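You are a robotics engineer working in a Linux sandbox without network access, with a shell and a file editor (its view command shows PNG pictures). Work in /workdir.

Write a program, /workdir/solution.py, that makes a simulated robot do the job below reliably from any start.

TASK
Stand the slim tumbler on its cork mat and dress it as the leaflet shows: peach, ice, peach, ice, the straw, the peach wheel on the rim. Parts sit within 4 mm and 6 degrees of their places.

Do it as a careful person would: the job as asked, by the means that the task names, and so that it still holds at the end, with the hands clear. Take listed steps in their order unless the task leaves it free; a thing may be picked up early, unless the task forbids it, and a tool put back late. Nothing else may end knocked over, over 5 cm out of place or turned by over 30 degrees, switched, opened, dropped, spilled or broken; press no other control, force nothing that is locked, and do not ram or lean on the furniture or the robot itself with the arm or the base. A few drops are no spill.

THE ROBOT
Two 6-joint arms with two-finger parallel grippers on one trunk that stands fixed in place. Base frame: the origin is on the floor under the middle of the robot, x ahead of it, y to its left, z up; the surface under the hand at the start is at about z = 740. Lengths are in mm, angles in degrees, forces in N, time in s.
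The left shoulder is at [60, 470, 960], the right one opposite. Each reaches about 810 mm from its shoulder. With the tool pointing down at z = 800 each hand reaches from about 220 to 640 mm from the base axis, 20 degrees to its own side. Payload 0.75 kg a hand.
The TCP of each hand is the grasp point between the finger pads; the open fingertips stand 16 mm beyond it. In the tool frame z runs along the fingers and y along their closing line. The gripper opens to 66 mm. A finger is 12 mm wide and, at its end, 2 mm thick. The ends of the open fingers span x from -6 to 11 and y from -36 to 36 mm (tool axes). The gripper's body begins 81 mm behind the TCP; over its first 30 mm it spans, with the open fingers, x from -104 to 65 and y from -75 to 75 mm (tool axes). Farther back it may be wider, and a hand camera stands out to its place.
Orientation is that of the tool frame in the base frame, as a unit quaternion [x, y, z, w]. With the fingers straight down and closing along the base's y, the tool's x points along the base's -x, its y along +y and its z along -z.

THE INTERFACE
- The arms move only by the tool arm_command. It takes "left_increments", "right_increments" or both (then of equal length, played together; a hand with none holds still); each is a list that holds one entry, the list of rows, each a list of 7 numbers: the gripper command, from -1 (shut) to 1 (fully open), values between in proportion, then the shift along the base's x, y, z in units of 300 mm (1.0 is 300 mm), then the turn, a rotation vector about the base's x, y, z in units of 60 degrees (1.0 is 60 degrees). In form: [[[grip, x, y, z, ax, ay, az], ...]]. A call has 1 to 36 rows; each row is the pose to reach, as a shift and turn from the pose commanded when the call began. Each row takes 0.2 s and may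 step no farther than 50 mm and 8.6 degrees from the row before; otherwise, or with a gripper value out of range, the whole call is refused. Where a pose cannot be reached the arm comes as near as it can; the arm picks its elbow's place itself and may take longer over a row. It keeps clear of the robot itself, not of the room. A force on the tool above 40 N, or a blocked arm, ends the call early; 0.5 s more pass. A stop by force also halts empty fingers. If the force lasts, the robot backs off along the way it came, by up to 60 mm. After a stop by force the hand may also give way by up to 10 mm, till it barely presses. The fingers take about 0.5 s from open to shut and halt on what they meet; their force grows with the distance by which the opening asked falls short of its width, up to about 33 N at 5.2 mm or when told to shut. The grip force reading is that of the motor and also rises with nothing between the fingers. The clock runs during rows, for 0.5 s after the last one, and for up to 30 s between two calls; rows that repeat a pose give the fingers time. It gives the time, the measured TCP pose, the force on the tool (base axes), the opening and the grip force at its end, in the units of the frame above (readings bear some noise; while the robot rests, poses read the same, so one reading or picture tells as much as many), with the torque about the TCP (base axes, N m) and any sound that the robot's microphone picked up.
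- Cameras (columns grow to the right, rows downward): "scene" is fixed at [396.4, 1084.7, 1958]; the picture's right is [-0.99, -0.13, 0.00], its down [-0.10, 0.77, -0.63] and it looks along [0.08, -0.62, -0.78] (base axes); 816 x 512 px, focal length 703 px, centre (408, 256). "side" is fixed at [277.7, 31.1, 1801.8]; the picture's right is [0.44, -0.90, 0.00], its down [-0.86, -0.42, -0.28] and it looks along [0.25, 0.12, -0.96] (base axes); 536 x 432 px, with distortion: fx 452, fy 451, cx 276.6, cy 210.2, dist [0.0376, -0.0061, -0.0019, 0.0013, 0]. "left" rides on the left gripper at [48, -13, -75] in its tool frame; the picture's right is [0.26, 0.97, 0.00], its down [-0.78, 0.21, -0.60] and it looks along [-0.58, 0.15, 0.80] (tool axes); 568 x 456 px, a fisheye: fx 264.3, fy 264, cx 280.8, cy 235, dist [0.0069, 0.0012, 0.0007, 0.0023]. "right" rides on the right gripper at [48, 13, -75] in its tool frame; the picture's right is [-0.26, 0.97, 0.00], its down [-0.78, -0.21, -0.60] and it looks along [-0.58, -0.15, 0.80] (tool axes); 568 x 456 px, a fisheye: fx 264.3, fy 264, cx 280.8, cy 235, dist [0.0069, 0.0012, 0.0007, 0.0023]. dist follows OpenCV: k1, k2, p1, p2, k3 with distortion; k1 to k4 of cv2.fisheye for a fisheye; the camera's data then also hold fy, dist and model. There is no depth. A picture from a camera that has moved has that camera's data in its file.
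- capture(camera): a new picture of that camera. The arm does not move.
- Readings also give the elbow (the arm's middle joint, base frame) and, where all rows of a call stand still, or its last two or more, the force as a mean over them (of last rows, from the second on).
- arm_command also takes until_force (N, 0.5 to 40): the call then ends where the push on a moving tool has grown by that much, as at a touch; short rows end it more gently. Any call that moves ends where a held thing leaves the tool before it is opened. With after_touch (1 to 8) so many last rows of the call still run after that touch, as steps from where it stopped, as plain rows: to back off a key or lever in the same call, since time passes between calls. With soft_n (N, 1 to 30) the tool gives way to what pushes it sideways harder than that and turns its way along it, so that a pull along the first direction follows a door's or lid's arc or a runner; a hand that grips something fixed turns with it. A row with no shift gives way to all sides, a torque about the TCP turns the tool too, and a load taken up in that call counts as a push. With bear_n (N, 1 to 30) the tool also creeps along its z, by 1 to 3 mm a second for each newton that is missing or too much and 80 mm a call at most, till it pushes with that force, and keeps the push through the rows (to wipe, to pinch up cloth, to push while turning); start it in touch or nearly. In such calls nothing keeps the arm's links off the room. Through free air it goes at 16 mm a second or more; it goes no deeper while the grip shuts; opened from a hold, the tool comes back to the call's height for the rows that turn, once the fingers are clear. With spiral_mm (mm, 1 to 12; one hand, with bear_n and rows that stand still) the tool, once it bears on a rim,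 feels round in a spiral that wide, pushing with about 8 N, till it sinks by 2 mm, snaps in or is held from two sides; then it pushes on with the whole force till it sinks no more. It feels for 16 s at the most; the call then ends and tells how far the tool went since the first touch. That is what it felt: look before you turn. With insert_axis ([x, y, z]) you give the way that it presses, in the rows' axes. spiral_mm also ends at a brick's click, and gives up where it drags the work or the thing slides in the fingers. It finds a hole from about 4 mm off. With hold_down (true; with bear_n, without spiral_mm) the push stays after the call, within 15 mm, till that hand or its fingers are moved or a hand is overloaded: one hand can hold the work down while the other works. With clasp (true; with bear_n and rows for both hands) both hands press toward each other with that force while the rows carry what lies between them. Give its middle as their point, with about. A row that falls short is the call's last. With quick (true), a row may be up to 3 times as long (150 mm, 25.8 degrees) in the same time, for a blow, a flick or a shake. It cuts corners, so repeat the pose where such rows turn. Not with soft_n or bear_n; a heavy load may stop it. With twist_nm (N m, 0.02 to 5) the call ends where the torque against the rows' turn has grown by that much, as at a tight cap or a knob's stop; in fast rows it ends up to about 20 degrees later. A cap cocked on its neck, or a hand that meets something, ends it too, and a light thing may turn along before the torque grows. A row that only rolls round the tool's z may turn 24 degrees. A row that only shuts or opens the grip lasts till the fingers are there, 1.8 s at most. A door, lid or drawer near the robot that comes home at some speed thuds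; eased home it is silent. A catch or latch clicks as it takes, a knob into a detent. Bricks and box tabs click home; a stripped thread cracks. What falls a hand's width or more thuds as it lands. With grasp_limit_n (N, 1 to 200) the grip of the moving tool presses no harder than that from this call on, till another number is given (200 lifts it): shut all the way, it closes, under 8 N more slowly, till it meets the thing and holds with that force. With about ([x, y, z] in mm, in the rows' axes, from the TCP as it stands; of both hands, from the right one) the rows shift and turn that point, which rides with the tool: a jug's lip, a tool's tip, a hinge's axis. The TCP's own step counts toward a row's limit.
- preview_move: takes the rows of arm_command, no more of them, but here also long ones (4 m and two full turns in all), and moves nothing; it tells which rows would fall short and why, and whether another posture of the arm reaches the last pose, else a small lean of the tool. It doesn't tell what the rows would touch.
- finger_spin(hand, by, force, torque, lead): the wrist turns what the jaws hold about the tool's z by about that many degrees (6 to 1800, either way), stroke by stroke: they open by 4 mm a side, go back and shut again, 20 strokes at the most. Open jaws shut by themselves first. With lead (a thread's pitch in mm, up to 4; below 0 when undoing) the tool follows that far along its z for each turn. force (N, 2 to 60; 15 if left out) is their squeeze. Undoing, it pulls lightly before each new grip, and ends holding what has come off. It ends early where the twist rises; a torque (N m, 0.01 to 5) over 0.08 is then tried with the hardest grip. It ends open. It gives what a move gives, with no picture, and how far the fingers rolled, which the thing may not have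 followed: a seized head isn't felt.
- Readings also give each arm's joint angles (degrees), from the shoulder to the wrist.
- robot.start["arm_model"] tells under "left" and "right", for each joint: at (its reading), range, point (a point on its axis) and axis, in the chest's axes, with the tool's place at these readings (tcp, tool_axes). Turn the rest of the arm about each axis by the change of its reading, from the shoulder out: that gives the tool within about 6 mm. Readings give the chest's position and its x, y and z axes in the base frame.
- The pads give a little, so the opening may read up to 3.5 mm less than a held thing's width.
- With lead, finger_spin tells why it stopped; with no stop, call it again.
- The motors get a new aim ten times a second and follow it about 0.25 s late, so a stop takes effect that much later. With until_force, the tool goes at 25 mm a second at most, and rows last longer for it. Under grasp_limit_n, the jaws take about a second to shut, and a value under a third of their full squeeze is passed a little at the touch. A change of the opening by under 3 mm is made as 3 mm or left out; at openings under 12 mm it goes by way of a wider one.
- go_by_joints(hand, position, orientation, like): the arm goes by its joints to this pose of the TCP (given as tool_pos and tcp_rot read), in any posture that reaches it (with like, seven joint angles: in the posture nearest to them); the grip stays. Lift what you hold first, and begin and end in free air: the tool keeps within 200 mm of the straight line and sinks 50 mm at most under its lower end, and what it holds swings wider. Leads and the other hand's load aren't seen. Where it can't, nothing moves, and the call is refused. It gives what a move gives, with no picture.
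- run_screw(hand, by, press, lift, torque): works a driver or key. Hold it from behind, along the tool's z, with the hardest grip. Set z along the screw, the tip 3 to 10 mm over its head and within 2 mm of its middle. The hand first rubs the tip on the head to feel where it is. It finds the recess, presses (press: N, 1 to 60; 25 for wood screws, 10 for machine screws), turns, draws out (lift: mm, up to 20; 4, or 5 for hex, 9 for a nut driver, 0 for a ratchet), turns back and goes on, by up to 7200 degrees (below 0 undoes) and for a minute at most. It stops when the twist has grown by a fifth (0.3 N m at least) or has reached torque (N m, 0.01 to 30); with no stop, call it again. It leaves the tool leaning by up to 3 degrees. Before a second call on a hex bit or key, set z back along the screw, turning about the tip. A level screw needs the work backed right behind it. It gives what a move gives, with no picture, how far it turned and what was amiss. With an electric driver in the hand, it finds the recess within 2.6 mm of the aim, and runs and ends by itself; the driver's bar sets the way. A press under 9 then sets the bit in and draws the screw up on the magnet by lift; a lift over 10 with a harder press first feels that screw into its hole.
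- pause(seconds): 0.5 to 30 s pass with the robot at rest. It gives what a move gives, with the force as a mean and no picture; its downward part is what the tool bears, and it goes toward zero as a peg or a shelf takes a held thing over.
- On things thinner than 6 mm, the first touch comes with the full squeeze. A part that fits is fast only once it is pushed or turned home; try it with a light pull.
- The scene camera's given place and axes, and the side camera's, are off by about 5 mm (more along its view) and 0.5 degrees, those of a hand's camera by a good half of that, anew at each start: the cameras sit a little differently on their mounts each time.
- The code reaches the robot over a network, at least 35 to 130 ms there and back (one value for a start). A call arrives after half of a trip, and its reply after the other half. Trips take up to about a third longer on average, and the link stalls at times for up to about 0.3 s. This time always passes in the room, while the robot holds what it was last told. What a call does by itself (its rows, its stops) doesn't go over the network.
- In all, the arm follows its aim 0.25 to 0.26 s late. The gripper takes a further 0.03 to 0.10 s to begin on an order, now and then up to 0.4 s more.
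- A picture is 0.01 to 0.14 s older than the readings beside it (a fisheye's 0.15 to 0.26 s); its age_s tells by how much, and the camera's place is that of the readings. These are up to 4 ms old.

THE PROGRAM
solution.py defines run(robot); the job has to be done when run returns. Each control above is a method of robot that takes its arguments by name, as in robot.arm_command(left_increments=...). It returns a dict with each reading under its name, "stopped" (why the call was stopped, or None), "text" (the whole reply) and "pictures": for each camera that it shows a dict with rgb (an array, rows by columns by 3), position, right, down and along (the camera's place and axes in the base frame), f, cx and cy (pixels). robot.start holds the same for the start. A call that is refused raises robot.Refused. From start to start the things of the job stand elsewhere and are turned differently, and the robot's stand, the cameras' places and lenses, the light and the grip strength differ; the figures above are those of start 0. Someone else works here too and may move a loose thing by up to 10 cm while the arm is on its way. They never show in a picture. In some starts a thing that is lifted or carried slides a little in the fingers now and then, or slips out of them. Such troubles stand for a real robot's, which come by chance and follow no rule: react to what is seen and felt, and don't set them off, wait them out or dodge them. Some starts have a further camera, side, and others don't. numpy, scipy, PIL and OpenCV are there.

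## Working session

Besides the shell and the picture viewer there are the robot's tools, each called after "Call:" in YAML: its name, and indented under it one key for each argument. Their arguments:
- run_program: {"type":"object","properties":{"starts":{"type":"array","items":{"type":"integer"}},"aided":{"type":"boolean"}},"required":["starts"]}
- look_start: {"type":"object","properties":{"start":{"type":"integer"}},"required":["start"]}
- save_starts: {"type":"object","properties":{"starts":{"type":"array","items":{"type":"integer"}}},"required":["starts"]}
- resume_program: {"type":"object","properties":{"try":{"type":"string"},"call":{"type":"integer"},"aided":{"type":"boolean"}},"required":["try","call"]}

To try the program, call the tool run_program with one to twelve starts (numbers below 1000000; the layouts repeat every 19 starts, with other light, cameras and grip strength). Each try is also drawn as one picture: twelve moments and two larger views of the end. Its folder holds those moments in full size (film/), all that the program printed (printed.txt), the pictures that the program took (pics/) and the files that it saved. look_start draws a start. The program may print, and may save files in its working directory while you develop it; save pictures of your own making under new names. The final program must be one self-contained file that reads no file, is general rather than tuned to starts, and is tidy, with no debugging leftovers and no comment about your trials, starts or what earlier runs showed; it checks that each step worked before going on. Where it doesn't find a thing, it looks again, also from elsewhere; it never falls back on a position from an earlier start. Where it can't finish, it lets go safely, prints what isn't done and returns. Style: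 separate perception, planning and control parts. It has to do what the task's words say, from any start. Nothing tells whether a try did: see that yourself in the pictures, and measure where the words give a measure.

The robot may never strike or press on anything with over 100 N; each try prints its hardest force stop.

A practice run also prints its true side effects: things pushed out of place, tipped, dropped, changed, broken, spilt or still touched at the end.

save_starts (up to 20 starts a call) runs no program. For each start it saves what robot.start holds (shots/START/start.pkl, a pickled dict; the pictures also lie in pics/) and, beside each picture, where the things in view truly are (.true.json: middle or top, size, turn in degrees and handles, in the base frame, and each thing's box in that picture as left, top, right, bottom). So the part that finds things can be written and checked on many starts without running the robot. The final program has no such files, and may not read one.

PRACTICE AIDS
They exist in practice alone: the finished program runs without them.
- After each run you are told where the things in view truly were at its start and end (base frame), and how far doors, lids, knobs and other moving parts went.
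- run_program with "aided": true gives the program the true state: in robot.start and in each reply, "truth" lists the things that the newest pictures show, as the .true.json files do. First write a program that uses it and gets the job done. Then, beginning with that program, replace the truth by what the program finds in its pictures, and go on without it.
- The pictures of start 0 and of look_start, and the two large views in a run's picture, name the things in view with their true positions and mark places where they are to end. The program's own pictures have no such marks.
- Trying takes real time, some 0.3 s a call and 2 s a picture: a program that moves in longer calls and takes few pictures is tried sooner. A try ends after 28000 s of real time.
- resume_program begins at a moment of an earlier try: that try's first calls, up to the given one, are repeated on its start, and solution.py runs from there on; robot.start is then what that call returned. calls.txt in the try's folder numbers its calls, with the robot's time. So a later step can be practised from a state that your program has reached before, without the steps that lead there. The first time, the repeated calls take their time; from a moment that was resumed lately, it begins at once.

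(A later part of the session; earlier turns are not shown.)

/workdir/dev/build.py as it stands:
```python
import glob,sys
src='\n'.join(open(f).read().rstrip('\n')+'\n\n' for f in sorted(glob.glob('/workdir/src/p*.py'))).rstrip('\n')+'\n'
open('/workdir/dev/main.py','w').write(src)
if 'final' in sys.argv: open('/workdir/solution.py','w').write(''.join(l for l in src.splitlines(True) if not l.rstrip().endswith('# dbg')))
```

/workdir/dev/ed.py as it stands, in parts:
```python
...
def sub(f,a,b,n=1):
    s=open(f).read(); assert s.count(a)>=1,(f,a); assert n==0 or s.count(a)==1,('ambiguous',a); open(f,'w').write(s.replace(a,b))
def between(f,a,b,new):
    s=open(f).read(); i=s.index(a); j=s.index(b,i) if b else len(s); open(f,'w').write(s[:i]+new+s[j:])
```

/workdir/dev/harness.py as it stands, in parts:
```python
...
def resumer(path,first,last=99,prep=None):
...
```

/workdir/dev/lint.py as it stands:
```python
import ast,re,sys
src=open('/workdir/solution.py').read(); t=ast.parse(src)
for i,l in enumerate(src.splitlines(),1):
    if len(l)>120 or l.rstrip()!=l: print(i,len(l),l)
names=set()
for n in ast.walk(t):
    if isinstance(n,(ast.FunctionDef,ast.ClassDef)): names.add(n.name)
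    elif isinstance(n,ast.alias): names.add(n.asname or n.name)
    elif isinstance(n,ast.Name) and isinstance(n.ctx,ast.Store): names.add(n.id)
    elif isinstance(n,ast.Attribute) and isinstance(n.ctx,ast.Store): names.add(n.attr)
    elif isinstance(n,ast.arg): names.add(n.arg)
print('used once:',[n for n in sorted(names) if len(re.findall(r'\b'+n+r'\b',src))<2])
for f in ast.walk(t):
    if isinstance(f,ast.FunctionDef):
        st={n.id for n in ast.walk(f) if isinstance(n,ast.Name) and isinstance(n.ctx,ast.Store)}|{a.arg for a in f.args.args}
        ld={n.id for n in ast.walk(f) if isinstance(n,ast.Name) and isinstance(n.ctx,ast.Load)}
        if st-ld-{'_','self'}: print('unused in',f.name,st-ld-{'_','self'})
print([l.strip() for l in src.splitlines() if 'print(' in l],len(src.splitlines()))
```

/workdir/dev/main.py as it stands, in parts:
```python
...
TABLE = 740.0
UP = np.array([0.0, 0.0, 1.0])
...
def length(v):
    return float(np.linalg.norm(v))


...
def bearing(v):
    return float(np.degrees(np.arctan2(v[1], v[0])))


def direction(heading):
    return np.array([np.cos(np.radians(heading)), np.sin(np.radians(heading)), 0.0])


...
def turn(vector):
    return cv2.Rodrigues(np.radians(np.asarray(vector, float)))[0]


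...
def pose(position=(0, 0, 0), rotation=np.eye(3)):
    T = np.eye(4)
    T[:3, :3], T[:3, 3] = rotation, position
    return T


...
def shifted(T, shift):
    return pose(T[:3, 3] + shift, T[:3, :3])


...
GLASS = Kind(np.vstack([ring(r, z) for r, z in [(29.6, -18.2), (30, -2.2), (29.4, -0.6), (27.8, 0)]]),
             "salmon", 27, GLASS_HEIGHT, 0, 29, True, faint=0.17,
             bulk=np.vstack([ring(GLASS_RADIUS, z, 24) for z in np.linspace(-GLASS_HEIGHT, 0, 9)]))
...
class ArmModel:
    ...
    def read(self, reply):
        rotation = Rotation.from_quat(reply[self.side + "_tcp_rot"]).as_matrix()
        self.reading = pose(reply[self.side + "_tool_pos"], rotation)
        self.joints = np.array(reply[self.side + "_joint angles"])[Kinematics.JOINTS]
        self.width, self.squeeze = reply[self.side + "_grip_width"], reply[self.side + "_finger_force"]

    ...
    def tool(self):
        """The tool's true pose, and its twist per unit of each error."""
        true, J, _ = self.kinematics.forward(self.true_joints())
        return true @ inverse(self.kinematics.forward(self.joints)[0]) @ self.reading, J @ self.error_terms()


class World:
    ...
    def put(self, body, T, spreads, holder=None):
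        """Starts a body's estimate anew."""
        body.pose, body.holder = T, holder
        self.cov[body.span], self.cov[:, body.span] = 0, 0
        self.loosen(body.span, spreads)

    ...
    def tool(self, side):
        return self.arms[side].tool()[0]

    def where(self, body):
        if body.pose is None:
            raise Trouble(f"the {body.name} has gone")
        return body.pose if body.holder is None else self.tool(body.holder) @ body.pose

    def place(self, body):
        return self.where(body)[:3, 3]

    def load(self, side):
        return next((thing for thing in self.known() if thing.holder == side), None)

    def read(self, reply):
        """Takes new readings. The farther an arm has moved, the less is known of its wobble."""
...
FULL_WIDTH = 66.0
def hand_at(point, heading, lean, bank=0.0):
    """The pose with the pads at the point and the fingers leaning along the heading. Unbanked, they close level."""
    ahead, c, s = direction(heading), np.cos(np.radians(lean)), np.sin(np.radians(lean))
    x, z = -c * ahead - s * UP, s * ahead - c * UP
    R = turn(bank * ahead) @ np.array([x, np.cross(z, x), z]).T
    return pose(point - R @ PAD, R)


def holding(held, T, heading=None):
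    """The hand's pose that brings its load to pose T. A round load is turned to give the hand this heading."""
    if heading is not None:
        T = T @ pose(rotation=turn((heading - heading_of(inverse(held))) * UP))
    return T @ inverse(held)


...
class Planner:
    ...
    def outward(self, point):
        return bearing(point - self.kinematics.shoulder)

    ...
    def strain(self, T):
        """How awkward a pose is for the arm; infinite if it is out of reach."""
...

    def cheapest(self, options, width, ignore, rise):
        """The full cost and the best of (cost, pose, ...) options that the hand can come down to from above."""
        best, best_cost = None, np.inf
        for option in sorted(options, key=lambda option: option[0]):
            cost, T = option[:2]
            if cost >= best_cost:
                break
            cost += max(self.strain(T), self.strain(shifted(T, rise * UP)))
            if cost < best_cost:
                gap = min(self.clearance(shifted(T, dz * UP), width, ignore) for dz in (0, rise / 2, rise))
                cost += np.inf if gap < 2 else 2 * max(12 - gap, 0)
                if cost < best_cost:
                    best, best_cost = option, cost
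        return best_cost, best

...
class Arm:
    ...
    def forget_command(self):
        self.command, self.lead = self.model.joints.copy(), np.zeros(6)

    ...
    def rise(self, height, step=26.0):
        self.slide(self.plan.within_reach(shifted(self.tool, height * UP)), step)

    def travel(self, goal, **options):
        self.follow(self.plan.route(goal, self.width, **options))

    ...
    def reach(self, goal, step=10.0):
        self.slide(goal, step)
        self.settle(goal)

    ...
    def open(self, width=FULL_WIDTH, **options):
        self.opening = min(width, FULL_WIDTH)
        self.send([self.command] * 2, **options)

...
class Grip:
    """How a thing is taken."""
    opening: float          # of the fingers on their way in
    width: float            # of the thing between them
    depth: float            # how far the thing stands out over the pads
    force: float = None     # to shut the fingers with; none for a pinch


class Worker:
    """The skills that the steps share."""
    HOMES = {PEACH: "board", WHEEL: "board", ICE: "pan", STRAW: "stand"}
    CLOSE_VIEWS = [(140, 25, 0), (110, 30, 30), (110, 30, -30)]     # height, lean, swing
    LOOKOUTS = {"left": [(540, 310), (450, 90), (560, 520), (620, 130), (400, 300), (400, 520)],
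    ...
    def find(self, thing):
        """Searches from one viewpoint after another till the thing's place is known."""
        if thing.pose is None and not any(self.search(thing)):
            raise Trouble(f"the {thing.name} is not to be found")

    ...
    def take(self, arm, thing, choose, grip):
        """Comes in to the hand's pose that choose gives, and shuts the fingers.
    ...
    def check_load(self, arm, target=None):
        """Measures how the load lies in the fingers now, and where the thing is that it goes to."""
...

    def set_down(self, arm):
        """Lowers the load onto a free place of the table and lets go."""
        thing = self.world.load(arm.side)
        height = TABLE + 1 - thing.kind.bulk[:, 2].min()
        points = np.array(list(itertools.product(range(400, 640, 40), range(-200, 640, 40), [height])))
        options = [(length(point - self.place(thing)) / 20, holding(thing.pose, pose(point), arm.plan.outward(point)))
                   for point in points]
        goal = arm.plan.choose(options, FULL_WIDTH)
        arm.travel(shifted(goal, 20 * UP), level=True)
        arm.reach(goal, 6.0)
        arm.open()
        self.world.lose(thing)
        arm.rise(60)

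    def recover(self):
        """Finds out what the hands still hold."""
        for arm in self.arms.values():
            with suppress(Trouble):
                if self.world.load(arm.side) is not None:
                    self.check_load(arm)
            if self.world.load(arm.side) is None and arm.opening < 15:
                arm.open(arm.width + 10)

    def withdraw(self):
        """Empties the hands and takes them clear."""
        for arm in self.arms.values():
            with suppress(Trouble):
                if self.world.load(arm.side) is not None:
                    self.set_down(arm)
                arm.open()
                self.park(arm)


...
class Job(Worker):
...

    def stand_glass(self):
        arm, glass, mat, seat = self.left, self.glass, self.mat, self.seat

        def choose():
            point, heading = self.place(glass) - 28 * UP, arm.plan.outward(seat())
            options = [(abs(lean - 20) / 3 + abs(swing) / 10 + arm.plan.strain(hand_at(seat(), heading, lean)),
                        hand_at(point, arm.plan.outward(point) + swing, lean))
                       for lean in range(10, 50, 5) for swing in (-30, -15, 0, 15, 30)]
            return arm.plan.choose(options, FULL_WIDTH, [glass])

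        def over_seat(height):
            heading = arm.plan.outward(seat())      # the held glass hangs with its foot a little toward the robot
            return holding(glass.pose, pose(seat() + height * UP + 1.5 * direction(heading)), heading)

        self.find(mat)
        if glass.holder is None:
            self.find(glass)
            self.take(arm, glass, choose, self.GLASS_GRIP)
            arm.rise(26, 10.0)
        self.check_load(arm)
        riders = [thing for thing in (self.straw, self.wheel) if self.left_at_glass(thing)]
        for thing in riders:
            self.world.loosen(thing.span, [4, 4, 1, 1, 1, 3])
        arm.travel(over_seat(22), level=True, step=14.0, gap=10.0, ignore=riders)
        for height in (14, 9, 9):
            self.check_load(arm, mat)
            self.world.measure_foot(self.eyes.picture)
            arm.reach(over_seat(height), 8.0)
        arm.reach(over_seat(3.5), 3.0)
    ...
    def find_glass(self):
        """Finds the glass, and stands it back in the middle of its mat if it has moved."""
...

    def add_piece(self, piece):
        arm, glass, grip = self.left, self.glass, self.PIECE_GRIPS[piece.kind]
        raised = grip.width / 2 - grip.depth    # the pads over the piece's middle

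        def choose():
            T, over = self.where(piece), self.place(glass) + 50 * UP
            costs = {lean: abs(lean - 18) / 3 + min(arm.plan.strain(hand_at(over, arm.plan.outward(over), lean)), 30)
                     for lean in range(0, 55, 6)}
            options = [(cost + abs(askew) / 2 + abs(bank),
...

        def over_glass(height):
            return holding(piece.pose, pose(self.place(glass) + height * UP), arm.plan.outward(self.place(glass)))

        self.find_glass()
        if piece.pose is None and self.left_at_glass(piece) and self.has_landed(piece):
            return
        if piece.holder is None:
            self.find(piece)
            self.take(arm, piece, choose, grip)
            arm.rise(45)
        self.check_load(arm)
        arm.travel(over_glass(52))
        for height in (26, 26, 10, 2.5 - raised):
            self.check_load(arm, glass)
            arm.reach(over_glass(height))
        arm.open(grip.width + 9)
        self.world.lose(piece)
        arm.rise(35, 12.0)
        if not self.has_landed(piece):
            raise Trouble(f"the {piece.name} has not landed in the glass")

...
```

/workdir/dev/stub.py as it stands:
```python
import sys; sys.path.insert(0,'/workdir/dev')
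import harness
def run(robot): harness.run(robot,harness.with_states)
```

```bash
cd /workdir && mkdir -p dev/bak071 && cp src/*.py dev/bak071/ && cat dev/ed.py && cat src/p3_eyes.py && sed -n 420,646p src/p2_perception.py
```

```text
p1,p2,p3,p4,p5,p6=[f'/workdir/src/{x}.py' for x in 'p1_geometry p2_perception p3_eyes p4_planning p5_control p6_job'.split()]
def sub(f,a,b,n=1):
    s=open(f).read(); assert s.count(a)>=1,(f,a); assert n==0 or s.count(a)==1,('ambiguous',a); open(f,'w').write(s.replace(a,b))
def between(f,a,b,new):
    s=open(f).read(); i=s.index(a); j=s.index(b,i) if b else len(s); open(f,'w').write(s[:i]+new+s[j:])
class Eyes:
    """Takes pictures and keeps the world up to date with them."""
    SURE = 0.42     # the least score of a find

    def __init__(self, robot, world):
        self.robot, self.world = robot, world
        self.picture, self.calibrated = None, set()
        self.last_inside, self.stripes = None, None

    def capture(self, camera):
        data = self.robot.capture(camera=camera)["pictures"][camera]
        self.picture = self.world.develop(camera, data)
        if camera in SIDES and camera not in self.calibrated and self.world.calibrate_mount(self.picture):
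            self.calibrated.add(camera)
        return self.picture

    def look(self, camera, picture=None):
        """Measures the known things in a new picture, the large ones first. Returns which of them it shows."""
        self.picture = picture or self.capture(camera)
        things = [thing for thing in self.world.known()
                  if thing.kind is not ICE or length(self.world.place(thing) - self.picture.eye) < 300]
        seen = defaultdict(lambda: None, self.world.observe(self.picture, things))
        straw = self.world.things["straw"]
        if straw.holder is not None and camera in SIDES and seen[straw] is not False:
            self.track_straw(straw)
        return seen

    def spot(self, thing, area=WORK_AREA, ground=TABLE):
        """Searches the last picture for a thing and, if it is there, takes it into the world."""
        world, picture, kind = self.world, self.picture, thing.kind
        hidden = world.hidden(picture, thing)
        taken = [world.place(other) for other in world.known() if other.kind.channel == kind.channel]
        for score, T in candidates(picture, kind, ground + kind.height, area, hidden):
            if score > self.SURE and all(length(T[:2, 3] - place[:2]) > 20 for place in taken):
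                ray = T[:3, 3] - picture.eye
                T = shifted(T, ray * (world.ground(T[:3, 3]) + kind.height - T[2, 3]) / ray[2])
                tilt = 1.5 if kind is ICE else 0.3
                world.put(thing, T, [25, 25, 0.5, tilt, tilt, 8 if kind.period else 0])
                if world.measure(picture, thing, search=False):
                    return True
                thing.pose = None
        return False

    def spot_at(self, thing, T, spreads):
        """Searches the last picture for a thing near a pose."""
        self.world.put(thing, T, spreads)
        if not self.world.measure(self.picture, thing):
            thing.pose = None
        return thing.pose is not None

    def spot_in_glass(self, piece, depth):
        """Finds the piece that is new in the last picture, which looks down into the glass.

        Returns its pose from the middle of the rim, or None.
        """
        picture, rim, kind = self.picture, self.world.place(self.world.things["glass"]), piece.kind
        marks = ring(GLASS_BORE, -120, 8)
        if kind is ICE:
            earlier, earlier_rim = self.last_inside
            picture.compare(earlier, rim + marks, earlier_rim + marks)
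            kind = replace(kind, channel="change", level=35)
        hidden = picture.blind | 1 - picture.region(rim + ring(GLASS_BORE - 1, -18), 0)
        score, T = best_turn(picture, kind, rim - depth * UP, [4, 4, 1.5, 6, 6, 8], hidden)
        print("in glass", piece.name, round(score, 2), T is not None and (T[:3, 3] - rim, round(wrapped(bearing(T[:3, 0]), 90))))  # dbg
        if score < (0.12 if piece.kind is ICE else 0.38):
            return None
        self.last_inside = picture, rim
        return shifted(T, -rim)

    def spot_straw_in_glass(self, straw):
        """Searches the last picture, which looks down into the glass, for the straw that stands in it."""
        rim, wall = self.world.place(self.world.things["glass"]), GLASS_BORE - STRAW_RADIUS
        stances = itertools.product((wall, wall - 3), wall - np.arange(0, 9, 2), range(-45, 46, 2))
        ends = [(ring(low, -GLASS_DEPTH, 180), np.roll(ring(high, 0, 180), twist, axis=0))
                for low, high, twist in stances]
        tips, tops = (rim + np.vstack(points) for points in zip(*ends))
        axes = unit(tops - tips)
        along = STRAW_LENGTH - np.arange(2, 5 * STRIPE_PITCH, 2.0)
        scores = abs(self.picture.stripes(tips, axes, along))
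        likely = np.argsort(-scores)[:600]
        tips, axes = tips[likely], axes[likely]
        across = unit(np.cross(axes, self.picture.eye - tips))
        best = np.argmax(sum(abs(self.picture.stripes(tips + k * across, axes, along)) for k in (-2.5, 0, 2.5)))
        T = pose(tips[best] + STRAW_LENGTH / 2 * axes[best], turn_onto(UP, axes[best]))
        print("straw in glass", round(scores.max(), 2), round(angle_between(axes[best], UP), 1), T[:3, 3] - rim)  # dbg
        if scores.max() < 0.08:
            return False
        self.world.put(straw, T, [1.2, 1.2, 0.3, 0, 0, 0])
        self.world.loosen(straw.span, [0, 0, 0, 1.5, 1.5, 0], T[:3, 3] - tips[best])
        self.world.measure(self.picture, straw, search=False)
        return True

    def shows_load(self, thing):
        """Whether the last picture has the held straw or wheel next to the pads."""
        picture, T = self.picture, self.world.where(thing)
        if thing.kind is STRAW:
            along = placed(inverse(thing.pose), PAD)[2] - 10 - np.arange(STRIPE_PITCH)
            print("load", thing.name, round(abs(picture.stripes(T[:3, 3], T[:3, 2], along)), 2))  # dbg
            return abs(picture.stripes(T[:3, 3], T[:3, 2], along)) > 0.08
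        region = picture.region(placed(T, thing.kind.shape), 0) > picture.blind
        return region.any() and picture.shown(thing.kind)[region].mean() > 0.3

    def track_straw(self, straw):
        """Corrects the held straw by its stripes: its lean toward the camera, and its slide in the fingers."""
        world, picture = self.world, self.picture
        tool, T = world.tool(straw.holder), world.where(straw)
        pads = placed(tool, PAD)
        gripped = placed(inverse(T), pads)[2]
        along = np.arange(STRAW_LENGTH / 2 - 10, 6 - STRAW_LENGTH / 2, -0.5)
        points = placed(T, along[:, None] * UP)
        sunk = world.inside("glass", points)
        clear = (nearest(picture.blind, picture.pixels(points)) == 0) & (abs(along - gripped) > 5) & ~sunk
        if sunk.any():
            off = (placed(T, STRAW_TIP) - world.place(world.things["glass"])) * [1, 1, 0]
            beyond_wall = max(length(off) - (GLASS_BORE - STRAW_RADIUS), 0)
            T = swung(T, pads, np.degrees(beyond_wall / (gripped + STRAW_LENGTH / 2)) * np.cross(UP, unit(off)))
        elif picture.camera == "left" and clear.sum() > 150:
            axis = unit(np.cross(picture.eye - pads, T[:3, 2]))
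            T = max((swung(T, pads, angle * axis) for angle in np.arange(-6, 6, 0.1)),
                    key=lambda T: abs(picture.stripes(T[:3, 3], T[:3, 2], along[clear])))
        below = along[clear & (along < gripped)][:76]
        if picture.camera == straw.holder and len(below) > 30:
            stripes = picture.stripes(T[:3, 3], T[:3, 2], below)
            self.stripes = self.stripes or stripes
            likely = 3.5 if sunk.any() else -3.5
            slid = np.angle(stripes / self.stripes) * STRIPE_PITCH / (2 * np.pi)
            T = T @ pose((likely + wrapped(slid - likely, STRIPE_PITCH)) * UP)
        straw.pose = inverse(tool) @ T
        return body.pose if body.holder is None else self.tool(body.holder) @ body.pose

    def place(self, body):
        return self.where(body)[:3, 3]

    def load(self, side):
        return next((thing for thing in self.known() if thing.holder == side), None)

    def read(self, reply):
        """Takes new readings. The farther an arm has moved, the less is known of its wobble."""
        for arm in self.arms.values():
            before = arm.joints
            arm.read(reply)
            kept = np.exp(-length(arm.joints - before) / 25 - 0.02)
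            wobble = slice(arm.span.stop - 6, arm.span.stop)
            arm.errors[12:] *= kept
            self.cov[wobble] *= kept
            self.cov[:, wobble] *= kept
            self.loosen(wobble, ArmModel.WOBBLE * np.sqrt(1 - kept ** 2))

    def sensitivity(self, body, point):
        """The body's twist about a point for a unit of each unknown."""
        G = np.zeros((6, len(self.cov)))
        axes = np.eye(3)
        if body.holder is not None:
            arm = self.arms[body.holder]
            tool, J = arm.tool()
            G[:, arm.span], axes = twists_at(point - tool[:3, 3], J), tool[:3, :3]
        if body.span is not None:
            G[:, body.span] = twists_at(point - self.where(body)[:3, 3], np.kron(np.eye(2), axes))
        return G

    def correct(self, change):
        for arm in self.arms.values():
            arm.errors += change[arm.span]
        for body in [*self.cameras.values(), *self.known()]:
            body.pose = nudged(body.pose, change[body.span])

    def develop(self, name, data):
        """Makes a Picture of a camera's data."""
        picture = Picture(name, data)
        if name in SIDES:
            self.arms[name].reading = picture.pose @ inverse(self.told_mounts[name])
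        picture.pose = self.where(self.cameras[name])
        picture.field = picture.blind.copy()
        if name in SIDES:
            self.cover_fingers(picture, picture.blind, name)
        self.gains[name] = picture.balance(self.gains.get(name, np.ones(3, np.float32)))
        return picture

    def cover_fingers(self, picture, mask, side):
        for sign, part in itertools.product((-1, 1), range(len(FINGER_CUTS) - 1)):
            picture.cover(mask, placed(self.tool(side), finger_part(self.arms[side].width, sign, part)), 3)

    def ground(self, point):
        """The height of what a thing at this place would stand on."""
        for name, floor, reach in (("board", 0, (85, 55)), ("pan", -10, (68, 43)), ("mat", -MAT_RECESS, (8, 8))):
            base = self.things[name]
            if base.pose is not None and (abs(placed(inverse(base.pose), point)[:2]) < reach).all():
                return base.pose[2, 3] + floor
        return TABLE

    def inside(self, name, points):
        """Which of the points lie within the glass or the stand."""
        vessel = self.things[name]
        if vessel.pose is None:
            return np.zeros(len(points), bool)
        local = placed(inverse(self.where(vessel)), points)
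        return (np.hypot(local[:, 0], local[:, 1]) < GLASS_BORE) & (local[:, 2] < vessel.kind.bulk[:, 2].max())

    def hidden(self, picture, thing, T=None):
        """The mask of where the thing can't be made out: at pose T, or wherever it may be."""
        mask, pan = picture.blind.copy(), self.things["pan"]
        for side in set(SIDES) - {picture.camera, thing.holder}:
            self.cover_fingers(picture, mask, side)
        if thing.kind is STRAW and T is not None:
            points = placed(T, STRAW.bulk)
            if self.inside("stand", points).any():
                picture.cover(mask, points[self.inside("stand", points)], 10)
            return mask
        if thing.kind in (GLASS, ICE):
            mask |= picture.glare
        if thing.kind is ICE and pan.pose is not None:
            mask |= picture.region(placed(pan.pose, PAN.shape), 5) > picture.region(placed(pan.pose, PAN_FLOOR), 0)
        for other in self.known():
            at = self.where(other)
            nearer = T is None or length(at[:3, 3] - picture.eye) < length(T[:3, 3] - picture.eye)
            over_rim = T is not None and other.kind is GLASS and T[2, 3] > at[2, 3]
            if other is not thing and other.kind.tall and nearer and not over_rim:
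                picture.cover(mask, placed(at, other.kind.bulk), 2)
        return mask

    def measure(self, picture, thing, hidden=None, search=True, part=None):
        """Fits a thing, or a part of it, to the picture and, if it fits, corrects the estimate.

        Returns True if it was seen, False if it is missing, and None if the picture does not tell.
        """
        camera = self.cameras[picture.camera]
        picture.pose, T = self.where(camera), self.where(thing)
        H = self.sensitivity(thing, T[:3, 3]) - self.sensitivity(camera, T[:3, 3])
        variances, axes = np.linalg.eigh(H @ self.cov @ H.T)
        spreads = np.sqrt(np.maximum(variances, 1e-8))
        if thing.kind is STRAW and self.inside("glass", placed(T, STRAW.bulk)).any():
            if thing.holder is not None:
                return None
            part = STRAW_END
        hidden = self.hidden(picture, thing, T) if hidden is None else hidden
        fit = thing.fit = match(picture, part or thing.kind, T, axes * spreads, hidden, search)
        if fit.visible < 0.35 * thing.kind.share:
            return None
        if fit.values @ fit.values > 36:
            return None if part is STRAW_END else False
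        if fit.support < 0.5:
            return None if part is STRAW_END or fit.contrast > thing.kind.faint else False
        gain = self.cov @ H.T @ axes / spreads
        self.correct(gain @ fit.values)
        self.cov -= gain @ (np.eye(6) - fit.covariance) @ gain.T
        picture.pose = self.where(camera)
        if thing.kind is STRAW and picture.scale_at(placed(T, -STRAW_TIP)) > 1.2:
            self.measure_top(picture, thing, hidden)
        return True

    def measure_top(self, picture, straw, hidden):
        """Corrects the estimate by where the straw's top shows, of which its outline tells little."""
        camera, T = self.cameras[picture.camera], self.where(straw)
        top, axis = placed(T, -STRAW_TIP), T[:3, 2]
        beyond = picture.straw_end(top, axis, hidden)
        if beyond is not None:
            ray = unit(top - picture.eye)
            sideways = axis - (axis @ ray) * ray
            h = unit(sideways) @ (self.sensitivity(straw, top) - self.sensitivity(camera, top))[:3]
            variance = h @ self.cov @ h + ((1 + 8 / picture.scale_at(top) ** 2) * length(sideways)) ** 2 + 0.1
            offset, gain = beyond * length(sideways), self.cov @ h / variance
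            print("  end", picture.camera, 1, beyond, round(offset, 1), round(variance ** 0.5, 1))  # dbg
            if offset ** 2 < 16 * variance:
                self.correct(gain * offset)
                self.cov -= np.outer(gain, gain) * variance
                picture.pose = self.where(camera)

    def observe(self, picture, things):
        """Measures the things in turn. A large correction is refined in a second pass."""
        prior, before = self.cov.copy(), picture.pose
        seen = {thing: self.measure(picture, thing) for thing in things}
        if length(twist_between(before, picture.pose)[3:]) > 0.8:
            self.cov = prior
            for thing in sorted(things, key=lambda thing: not seen[thing]):
                seen[thing] = self.measure(picture, thing, search=not seen[thing])
        return seen

    def measure_foot(self, picture):
        """Measures the glass by where its foot hides the mat."""
        glass, mat = self.things["glass"], self.things["mat"]
        on_mat = cv2.erode(picture.region(placed(mat.pose, MAT.shape), 0), np.ones((9, 9)))
        core = picture.region(placed(self.where(glass), np.vstack([ring(25, 22 - GLASS_HEIGHT), ring(25, 0)])), 0)
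        return self.measure(picture, glass, picture.blind | 1 - on_mat | core, part=FOOT)

    def calibrate_mount(self, picture):
        """Finds how a hand's camera sits from where it shows the fingertips."""
        side = picture.camera
        width = self.arms[side].width
        prior = self.cov.copy()
        for search, sign in itertools.product((True, False), (-1, 1)):
            if sign < 0:
                self.cov = prior.copy()
            tip = Body("fingertip", Kind(finger_part(width, sign, 0), "dark", 60), None)
            tip.pose, tip.holder = np.eye(4), side
            hidden = picture.field.copy()
            picture.pose = self.where(self.cameras[side])
            picture.cover(hidden, placed(self.tool(side), finger_part(width, sign, 1)), 2)
            if not self.measure(picture, tip, hidden, search):
                return False
        return True


# ======================================================================================
# Perception: searching
# ======================================================================================

WORK_AREA = ((280.0, -300.0), (820.0, 760.0))


def around(point, reach):
    return np.maximum(point[:2] - reach, WORK_AREA[0]), np.minimum(point[:2] + reach, WORK_AREA[1])


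def blobs(picture, kind, z, area, hidden, count):
    """The likeliest places at height z for a blob of this kind."""
    cell = 2.0
    grid = np.stack(np.meshgrid(*(np.arange(a - 80, b + 80, cell) for a, b in zip(*area)), [z], indexing="ij"), -1)
    grid = grid[:, :, 0]
    uv = picture.pixels(grid).astype(np.float32)
    seen = (nearest(hidden, uv) == 0).astype(np.float32)
    shown = cv2.remap(picture.shown(kind), uv[..., 0], uv[..., 1], cv2.INTER_LINEAR) * seen
    r = np.hypot(*np.meshgrid(*[np.arange(-60, 61) * cell] * 2)) / kind.radius
    inside, outside = (abs(r - 0.95) < 0.15, abs(r - 1.5) < 0.2) if kind is GLASS else (r < 0.9, abs(r - 1.4) < 0.25)

    def mean(region):
        weights = region.astype(np.float32) / region.sum()
        return cv2.filter2D(shown, -1, weights) / np.maximum(cv2.filter2D(seen, -1, weights), 0.6)

    score = mean(inside) - mean(outside)
    score[((grid[..., :2] < area[0]) | (grid[..., :2] > area[1])).any(-1)] = 0
    places = []
    while len(places) < count and score.max() > 0.08:
        places.append(grid[np.unravel_index(score.argmax(), score.shape)])
        score[np.linalg.norm(grid - places[-1], axis=-1) < kind.radius] = 0
    return places


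def best_turn(picture, kind, place, spreads, hidden):
    """Fits a thing near a place, however it is turned. Returns a score and the pose."""
    root, best = np.diag(spreads), (0.0, None)
    for yaw in np.arange(0, kind.period or 1, 22.5):
        T = pose(place, turn(yaw * UP))
        fit = match(picture, kind, T, root, hidden)
        if fit.visible > 0.45 and fit.contrast * fit.support > best[0]:
            best = (fit.contrast * fit.support, nudged(T, root @ fit.values))
    return best


def candidates(picture, kind, z, area, hidden, count=6):
    """Upright things of this kind in the picture, best first, as (score, pose)."""
    slack = 0.15 * kind.radius + 2
    spreads = [slack, slack, 0.3, 0.3, 0.3, 5.0 if kind.period else 1e-3]
    found = [best_turn(picture, kind, place, spreads, hidden) for place in blobs(picture, kind, z, area, hidden, count)]
    return sorted(found, key=lambda item: -item[0])
```

```bash
cd /workdir && cat > tmp/f2.py <<'E'
import sys; sys.path.insert(0,'/workdir/dev')
from fall import *
sh=plan.kinematics.shoulder*[1,1,0]
for lean in (30,36,42,48,54):
  for sw in (0,15,30,45):
    row=[]
    for r in range(340,720,30):
        T=m.hand_at(sh+r*m.direction(-5)+757*m.UP,-5+sw,lean); s=max(plan.strain(T),plan.strain(m.shifted(T,60*m.UP)))
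        row.append('  -' if s==np.inf else '%3.0f'%s)
    print(lean,'%2d'%sw,' '.join(row))
print('     ',' '.join('%3d'%r for r in range(340,720,30)))
for lean in (30,36,42,48,54): print(lean,[round(plan.strain(m.hand_at(np.array([588,239,z]),-23.6,lean)),1) for z in (905,955)])
print(plan.kinematics.limits)
E
python tmp/f2.py
```

```text
30  0   -   -   -   -   -   -   -   8   5   3   0   3   -
30 15   -   -   -   -   -   9   7   6   3   1   0   4   -
30 30   8   8   7   7   6   5   3   1   0   0   0   -   -
30 45   4   4   3   2   1   1   1   1   1   0   5   -   -
36  0   -   -   -   -   -   -   -   -   -   8   5   2   -
36 15   -  10  11  10  11   -   -   9   7   5   3   0   -
36 30   5   5   6   6   6   5   5   3   2   0   0   3   -
36 45   3   3   2   2   2   2   1   1   1   1   2   -   -
42  0   -   -   -   -   -   -   -   -   -   -   -   8   6
42 15   -   -   9   9  10  10  10  10  10   9   7   4   -
42 30   4   3   3   4   4   4   4   4   3   2   1   0   -
42 45   3   3   3   3   2   2   2   2   1   1   1   -   -
48  0   -   -   -   -   -   -   -   -   -   -   -   -   -
48 15   -   -   -   -   7   8   9   9   9   9   9   8   5
48 30   -   -   3   3   3   3   3   3   3   2   2   1   -
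48 45   3   3   3   3   3   2   2   2   2   2   1   -   -
54  0   -   -   -   -   -   -   -   -   -   -   -   -   -
54 15   -   -   -   -   -   4   5   6   8   8   8   9   8
54 30   -   -   -   3   3   3   3   3   2   2   2   1   -
54 45   -   4   3   3   3   3   3   2   2   2   2   -   -
      340 370 400 430 460 490 520 550 580 610 640 670 700
30 [0.0, 0.0]
36 [np.float64(0.5), 0.0]
42 [np.float64(5.6), np.float64(1.5)]
48 [inf, np.float64(6.6)]
54 [inf, inf]
[[-175.  175.]
 [-104.   70.]
 [   2.  178.]
 [-175.  175.]
 [-105.  126.]
 [-175.  175.]]
```

```bash
cd /workdir && cat > dev/e80.py <<'E'
import sys; sys.path.insert(0,'dev')
from ed import *
between(p6,'    def set_down(self, arm):','    def recover(self):','''    def set_down(self, arm, near):
        """Lowers the load onto a free place of the table near a point, and lets go."""
        thing = self.world.load(arm.side)
        height = TABLE + 1 - thing.kind.bulk[:, 2].min()
        points = np.array(list(itertools.product(range(400, 640, 40), range(-200, 640, 40), [height])))
        options = [(length((point - near)[:2]) / 20 + abs(swing) / 10,
                    holding(thing.pose, pose(point), arm.plan.outward(point) + swing))
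                   for point in points for swing in (0, -30, 30)]
        goal = arm.plan.choose(options, FULL_WIDTH)
        arm.travel(shifted(goal, 20 * UP), level=thing.kind is GLASS)
        arm.reach(goal, 6.0)
        arm.open()
        self.world.put(thing, shifted(goal @ thing.pose, -UP), [3, 3, 1, 0.15, 0.15, 5])
        arm.rise(60)

''')
sub(p6,"                    self.set_down(arm)\n","                    self.set_down(arm, arm.tool[:3, 3])\n")
sub(p6,'''    def stand_glass(self):
        arm, glass, mat, seat = self.left, self.glass, self.mat, self.seat

        def choose():
            point, heading = self.place(glass) - 28 * UP, arm.plan.outward(seat())
            options = [(abs(lean - 20) / 3 + abs(swing) / 10 + arm.plan.strain(hand_at(seat(), heading, lean)),
''','''    def take_glass(self):
        arm, glass, seat = self.left, self.glass, self.seat

        def choose():
            point, heading = self.place(glass) - 28 * UP, arm.plan.outward(seat())
            options = [(abs(lean - 20) / 3 + abs(swing) / 10 + arm.plan.strain(hand_at(seat(), heading, lean)),
''')
sub(p6,'''            return arm.plan.choose(options, FULL_WIDTH, [glass])

        def over_seat(height):''','''            return arm.plan.choose(options, FULL_WIDTH, [glass])

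        self.find(glass)
        self.take(arm, glass, choose, self.GLASS_GRIP)
        arm.rise(26, 10.0)

    def stand_glass(self):
        arm, glass, mat, seat = self.left, self.glass, self.mat, self.seat

        def over_seat(height):''')
sub(p6,'''            self.find(glass)
            self.take(arm, glass, choose, self.GLASS_GRIP)
            arm.rise(26, 10.0)
        self.check_load(arm)
''','''            self.take_glass()
        self.check_load(arm)
''')
between(p6,'    def add_piece(self, piece):','        def over_glass(height):','''    def grasps(self, piece, for_drop):
        """The ways to take a piece, with their costs. For the drop, the hand's lean has to suit the glass too."""
        plan, grip, T, rim = self.left.plan, self.PIECE_GRIPS[piece.kind], self.where(piece), self.place(self.glass)
        pads, options = T[:3, 3] + grip.raised * UP, []
        for lean in range(0, 55, 6):
            cost = abs(lean - 18) / 3
            if for_drop:
                cost += max(plan.strain(hand_at(rim + height * UP, plan.outward(rim), lean)) for height in (0, 50))
            options += [(cost + askew ** 2 / 24 + abs(bank), hand_at(pads, bearing(T[:3, 0]) + face + askew, lean, bank))
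                        for face in (0, 90, 180, 270) for askew in (0, -12, 12, -24, 24) for bank in (0, -9, 9)]
        return options

    def can_take(self, piece, for_drop, ignore=()):
        opening = self.PIECE_GRIPS[piece.kind].opening
        return self.left.plan.cheapest(self.grasps(piece, for_drop), opening, [piece, *ignore])[0] < np.inf

    def take_piece(self, piece, for_drop):
        arm, grip = self.left, self.PIECE_GRIPS[piece.kind]
        self.take(arm, piece, lambda: arm.plan.choose(self.grasps(piece, for_drop), grip.opening, [piece]), grip)
        arm.rise(45)

    def bring_near(self, piece):
        """Moves a piece from an awkward place into the open. If it lies behind the glass, that is set aside for it."""
        arm = self.left

        def in_the_open(swing):
            return arm.plan.kinematics.shoulder + 440 * direction(arm.plan.outward(self.seat()) + swing)

        if not self.can_take(piece, for_drop=False) and self.can_take(piece, for_drop=False, ignore=[self.glass]):
            self.take_glass()
            self.check_load(arm)
            self.set_down(arm, in_the_open(40))
        self.take_piece(piece, for_drop=False)
        self.check_load(arm)
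        self.set_down(arm, in_the_open(18))
        self.find_glass()

    def add_piece(self, piece):
        arm, glass, grip = self.left, self.glass, self.PIECE_GRIPS[piece.kind]

''')
sub(p6,'''            self.take(arm, piece, choose, grip)
            arm.rise(45)
''','''            if not self.can_take(piece, for_drop=True):
                self.bring_near(piece)
            self.take_piece(piece, for_drop=True)
''')
sub(p6,"2.5 - raised","2.5 - grip.raised")
sub(p6,'''    force: float = None     # to shut the fingers with; none for a pinch
''','''    force: float = None     # to shut the fingers with; none for a pinch

    @property
    def raised(self):
        """How far the pads lie over the middle of a cube."""
        return self.width / 2 - self.depth
''')
sub(p4,"def cheapest(self, options, width, ignore, rise):","def cheapest(self, options, width, ignore=(), rise=60.0):")
E
python dev/e80.py && python dev/build.py && python dev/lint.py; awk 'length>120' dev/main.py | grep -v dbg; cp dev/stub.py solution.py
```

```text
used once: ['__post_init__']
['print("Not done: the straw does not stand upright.")', 'print("Not done: the glass is not in the middle of its mat.")', 'print(f"Trying again, as {trouble}.")', 'print("Not done:", ", ".join(title for title, _ in steps[index:]))'] 1875
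            options += [(cost + askew ** 2 / 24 + abs(bank), hand_at(pads, bearing(T[:3, 0]) + face + askew, lean, bank))
```

```bash
cd /workdir && python - <<'E'
import sys; sys.path.insert(0,'dev')
from ed import *
sub(p6,'''            options += [(cost + askew ** 2 / 24 + abs(bank), hand_at(pads, bearing(T[:3, 0]) + face + askew, lean, bank))
                        for face in (0, 90, 180, 270) for askew in (0, -12, 12, -24, 24) for bank in (0, -9, 9)]
''','''            options += [(cost + askew ** 2 / 24 + abs(bank), hand_at(pads, face + askew, lean, bank))
                        for face in faces for askew in (0, -12, 12, -24, 24) for bank in (0, -9, 9)]
''')
sub(p6,"        pads, options = T[:3, 3] + grip.raised * UP, []\n","        pads, faces, options = T[:3, 3] + grip.raised * UP, bearing(T[:3, 0]) + np.arange(0, 360, 90), []\n")
E
python dev/build.py; awk 'length>120' dev/main.py | grep -v dbg
```

```text
(no output)
```

Call:
run_program:
  starts: [57]
  aided: true

```text
start 57: the program ran to its end; ended at 656 s after 546 calls; force stops 0; side effects: none; picture: runs/072_start57/film.png
truly, at the start (base frame, mm): rimmed cork mat middle [588.0, 239.0, 745.0], turned -75.0 degrees; slim sugared tumbler middle [538.0, 382.0, 820.0], turned -92.0 degrees; peach piece middle [418.0, 125.0, 764.0], turned -91.0 degrees; ice block middle [678.0, 501.0, 760.0], turned -112.0 degrees; peach piece middle [456.0, 69.0, 764.0], turned -111.0 degrees; ice block middle [647.0, 450.0, 760.0], turned -126.0 degrees; peach wheel middle [418.0, 17.0, 786.0], turned -103.0 degrees; striped straw middle [611.0, -86.0, 841.0], turned -90.0 degrees; garnish board middle [430.0, 65.0, 761.0], turned -103.0 degrees; wooden straw stand middle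 [609.0, -84.0, 765.0], turned -90.0 degrees
truly, at the end (base frame, mm): rimmed cork mat middle [588.0, 239.0, 745.0], turned -75.0 degrees; slim sugared tumbler middle [587.0, 239.0, 825.0], turned -105.0 degrees; peach piece middle [587.0, 232.0, 833.0], turned -102.0 degrees; ice block middle [584.0, 232.0, 864.0], turned -116.0 degrees; peach piece middle [592.0, 243.0, 773.0], turned 97.0 degrees; ice block middle [590.0, 245.0, 804.0], turned 101.0 degrees; peach wheel middle [614.0, 243.0, 909.0], turned 7.0 degrees; striped straw middle [567.0, 238.0, 854.0], turned 12.0 degrees; peach cube middle [349.0, -549.0, 753.0], turned -105.0 degrees; cocktail cherry middle [396.0, -561.0, 753.0], turned -78.0 degrees; square fruit dish middle [366.0, -579.0, 746.0], turned -105.0 degrees; peach cube middle [383.0, -609.0, 753.0], turned -87.0 degrees; steel ice pan middle [665.0, 475.0, 746.0], turned -120.0 degrees; wooden straw stand middle [609.0, -85.0, 765.0], turned -90.0 degrees
  STOP stopped in row 8 (left hand): the held thing left the tool; the commanded pose is now the measured one
[101] Trying again, as the left arm was stopped: stopped in row 8 (left hand): the held thing left the tool; the commanded pose is now the measured one.
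calls 546 pics 134 cpu 45
```

```bash
cd /workdir && ls runs/072_start57/*.pkl; sed -n 1,200p runs/072_start57/dbg.txt | grep -nE "took|Try|in glass|gone" | head -20; cat > solution.py <<'F'
import sys; sys.path.insert(0,'/workdir/dev')
import harness,glob
def prep(m,job):
    job.world.read(job.robot.start)
    for a in job.arms.values(): a.forget_command()
    job.left.opening=0.0
    T=job.things
    job.world.put(T['ice 2'],m.pose([678,501,760.],m.turn(-112*m.UP)),[3,3,.5,1.5,1.5,4])
    T['ice 1'].pose=None; T['ice 1'].last_pose=m.pose([600,270,957.])
    job.recover()
def run(robot):
    st=sorted(glob.glob('/workdir/runs/072_start57/state_*.pkl'),key=lambda f:int(f.split('_')[-1][:-4]))[2]
    harness.run(robot,harness.resumer(st,3,4,prep))
F
```

```text
runs/072_start57/log.pkl
runs/072_start57/state_184.pkl
runs/072_start57/state_220.pkl
runs/072_start57/state_260.pkl
runs/072_start57/state_3.pkl
runs/072_start57/state_37.pkl
runs/072_start57/state_473.pkl
runs/072_start57/state_538.pkl
runs/072_start57/state_542.pkl
runs/072_start57/state_80.pkl
1:[17] took glass off [-1.2 -0.4 -0.8] width 57.1
3:[56] took peach 1 off [-0.6 -0.1  0.2] width 26.8
4:[80] in glass peach 1 0.62 (array([   5.6,    3. , -130.9]), 7)
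5:[98] took ice 1 off [-0.6 -0.8  0. ] width 30.4
6:[101] Trying again, as the left arm was stopped: stopped in row 8 (left hand): the held thing left the tool; the commanded pose is now the measured one.
7:[132] took ice 1 off [0.6 0.1 0. ] width 31.7
8:[158] took ice 1 off [0.3 0.3 0.3] width 31.7
9:[184] in glass ice 1 0.48 (array([  -0.5,    2. , -101.3]), 11)
10:[198] took peach 2 off [-0.9 -0.3 -0.2] width 26.9
11:[220] in glass peach 2 0.58 (array([  1.7,  -5.6, -70.5]), -10)
12:[238] took ice 2 off [ 1.2 -0.7  0.7] width 31.7
13:[260] in glass ice 2 0.47 (array([ -2.8,  -5.8, -41. ]), -24)
24:[297] took straw off [-0.8 -1.1  0. ] width 5.6
38:[342] took straw off [-1.1 -0.8 -0.5] width 5.6
76:[417] straw in glass 0.26 4.5 [-21.2   2.4 -51.3]
86:[447] took straw off [-0.9  0.5 -0.7] width 5.6
91:[466] straw in glass 0.23 1.2 [-21.7  -3.3 -51. ]
94:[471] straw in glass 0.23 1.2 [-21.7  -3.3 -51. ]
100:[501] took wheel off [0.  0.1 0.1] width 9.8
109:[540] straw in glass 0.22 1.5 [-21.9  -1.5 -51. ]
```

Call:
resume_program:
  try: "071_start57"
  call: 99
  aided: true

```text
start 57: the program ran to its end; ended at 136 s after 7 calls; force stops 0; side effects: none; picture: runs/073_start57/film.png
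truly, at the start (base frame, mm): rimmed cork mat middle [588.0, 239.0, 745.0], turned -75.0 degrees; slim sugared tumbler middle [538.0, 382.0, 820.0], turned -92.0 degrees; peach piece middle [418.0, 125.0, 764.0], turned -91.0 degrees; ice block middle [678.0, 501.0, 760.0], turned -112.0 degrees; peach piece middle [456.0, 69.0, 764.0], turned -111.0 degrees; ice block middle [647.0, 450.0, 760.0], turned -126.0 degrees; peach wheel middle [418.0, 17.0, 786.0], turned -103.0 degrees; striped straw middle [611.0, -86.0, 841.0], turned -90.0 degrees; garnish board middle [430.0, 65.0, 761.0], turned -103.0 degrees; wooden straw stand middle [609.0, -84.0, 765.0], turned -90.0 degrees
truly, at the end (base frame, mm): rimmed cork mat middle [588.0, 239.0, 745.0], turned -75.0 degrees; slim sugared tumbler middle [587.0, 240.0, 825.0], turned -105.0 degrees; peach piece middle [418.0, 125.0, 764.0], turned -91.0 degrees; ice block middle [678.0, 501.0, 760.0], turned -112.0 degrees; peach piece middle [594.0, 240.0, 773.0], turned 91.0 degrees; ice block middle [727.0, 269.0, 755.0], turned -45.0 degrees; peach wheel middle [418.0, 17.0, 786.0], turned -103.0 degrees; striped straw middle [611.0, -86.0, 841.0], turned -90.0 degrees; peach cube middle [349.0, -549.0, 753.0], turned -105.0 degrees; cocktail cherry middle [396.0, -561.0, 753.0], turned -78.0 degrees; square fruit dish middle [366.0, -579.0, 746.0], turned -105.0 degrees; peach cube middle [383.0, -609.0, 753.0], turned -87.0 degrees; steel ice pan middle [665.0, 475.0, 746.0], turned -120.0 degrees; wooden straw stand middle [609.0, -84.0, 765.0], turned -90.0 degrees
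calls 7 pics 2 cpu 1
```

```bash
cd /workdir && cat runs/073_start57/dbg.txt; sed -i 's/\[600,270,957.\]/[630,305,957.]/' solution.py; cd dev; python - <<'E'
import pickle,numpy as np
st,log=pickle.load(open('../runs/072_start57/log.pkl','rb'))
last=None
for k,(n,kw,r) in enumerate(log,1):
    if 90<k<185 and n=='capture':
        s=[(t['centre'],t['yaw'],t['tilt']) for t in r['truth'] if 'ice b' in t['name']]
        if s!=last: print(k,s)
        last=s
E
```

```text
[3] in glass ice 1 0.19 (array([   4.7,   -0.1, -101.8]), 11)
94 [([678.0, 501.0, 760.0], -112.0, 7), ([647.0, 450.0, 760.0], -126.0, 7)]
100 [([678.0, 501.0, 760.0], -112.0, 7), ([649.0, 451.0, 805.0], -124.0, 3)]
102 [([678.0, 501.0, 760.0], -112.0, 7), ([731.0, 688.0, 756.0], 102.0, 7)]
134 [([678.0, 501.0, 760.0], -112.0, 7), ([731.0, 689.0, 801.0], 109.0, 7)]
142 [([678.0, 501.0, 760.0], -112.0, 7), ([515.0, 437.0, 756.0], 119.0, 7)]
160 [([678.0, 501.0, 760.0], -112.0, 7), ([515.0, 437.0, 800.0], 124.0, 9)]
162 [([678.0, 501.0, 760.0], -112.0, 7), ([588.0, 241.0, 954.0], 71.0, 8)]
168 [([678.0, 501.0, 760.0], -112.0, 7), ([587.0, 240.0, 933.0], 70.0, 7)]
171 [([678.0, 501.0, 760.0], -112.0, 7), ([586.0, 240.0, 933.0], 70.0, 7)]
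176 [([678.0, 501.0, 760.0], -112.0, 7), ([586.0, 239.0, 915.0], 70.0, 7)]
184 [([678.0, 501.0, 760.0], -112.0, 7), ([585.0, 240.0, 804.0], 98.0, 7)]
```

Call:
resume_program:
  try: "071_start57"
  call: 99
  aided: true

```text
start 57: the program ran to its end; ended at 401 s after 141 calls; force stops 0; side effects: none; picture: runs/074_start57/film.png
truly, at the start (base frame, mm): rimmed cork mat middle [588.0, 239.0, 745.0], turned -75.0 degrees; slim sugared tumbler middle [538.0, 382.0, 820.0], turned -92.0 degrees; peach piece middle [418.0, 125.0, 764.0], turned -91.0 degrees; ice block middle [678.0, 501.0, 760.0], turned -112.0 degrees; peach piece middle [456.0, 69.0, 764.0], turned -111.0 degrees; ice block middle [647.0, 450.0, 760.0], turned -126.0 degrees; peach wheel middle [418.0, 17.0, 786.0], turned -103.0 degrees; striped straw middle [611.0, -86.0, 841.0], turned -90.0 degrees; garnish board middle [430.0, 65.0, 761.0], turned -103.0 degrees; wooden straw stand middle [609.0, -84.0, 765.0], turned -90.0 degrees
truly, at the end (base frame, mm): rimmed cork mat middle [588.0, 239.0, 745.0], turned -75.0 degrees; slim sugared tumbler middle [587.0, 240.0, 825.0], turned -105.0 degrees; peach piece middle [418.0, 125.0, 764.0], turned -91.0 degrees; ice block middle [678.0, 501.0, 760.0], turned -112.0 degrees; ice block middle [580.0, 240.0, 802.0], turned -87.0 degrees; peach wheel middle [418.0, 17.0, 786.0], turned -103.0 degrees; striped straw middle [611.0, -86.0, 841.0], turned -90.0 degrees; peach cube middle [349.0, -549.0, 753.0], turned -105.0 degrees; cocktail cherry middle [396.0, -561.0, 753.0], turned -78.0 degrees; square fruit dish middle [366.0, -579.0, 746.0], turned -105.0 degrees; peach cube middle [383.0, -609.0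, 753.0], turned -87.0 degrees; steel ice pan middle [665.0, 475.0, 746.0], turned -120.0 degrees; wooden straw stand middle [609.0, -84.0, 765.0], turned -90.0 degrees
[15] Trying again, as the ice 1 is not where it was.
[34] Trying again, as the ice 1 is not where it was.
[46] Trying again, as the ice 1 is not where it was.
[72] Trying again, as the ice 1 is not where it was.
[82] Trying again, as the ice 1 is not where it was.
[108] Trying again, as the ice 1 is not where it was.
[118] Trying again, as the ice 1 is not where it was.
[137] Trying again, as the ice 1 is not where it was.
[137] Not done: ice 1
calls 141 pics 56 cpu 45
```

```bash
cd /workdir && cat runs/074_start57/dbg.txt | cut -c1-150; grep -h "took ice" runs/06[5-9]*/dbg.txt runs/070*/dbg.txt runs/06[0-4]*/dbg.txt | awk '{print $NF}' | sort -n | uniq -c | tr '\n' ' '; cd dev; python - <<'E'
import pickle,numpy as np
st,log=pickle.load(open('../runs/074_start57/log.pkl','rb'))
last=None
for k,(n,kw,r) in enumerate(log,1):
    if n=='capture':
        s=[(t['centre'],t['yaw'],t['tilt']) for t in r['truth'] if 'ice b' in t['name'] or 'tumbler' in t['name']]
        if s!=last: print(k,s)
        last=s
E
```

```text
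[15] Trying again, as the ice 1 is not where it was.
[34] Trying again, as the ice 1 is not where it was.
[46] Trying again, as the ice 1 is not where it was.
[72] Trying again, as the ice 1 is not where it was.
[82] Trying again, as the ice 1 is not where it was.
[108] Trying again, as the ice 1 is not where it was.
[118] Trying again, as the ice 1 is not where it was.
[137] Trying again, as the ice 1 is not where it was.
[137] Not done: ice 1
      1 0.0       1 30.0       7 30.2      11 30.3      19 30.4       2 30.5       5 30.6       5 30.7       5 30.8       7 31.5       9 31.6       8 31.7       2 31.8       1 32.0 3 [([587.0, 240.0, 825.0], -105.0, 0), ([678.0, 501.0, 760.0], -112.0, 7), ([580.0, 240.0, 802.0], -87.0, 97)]
```

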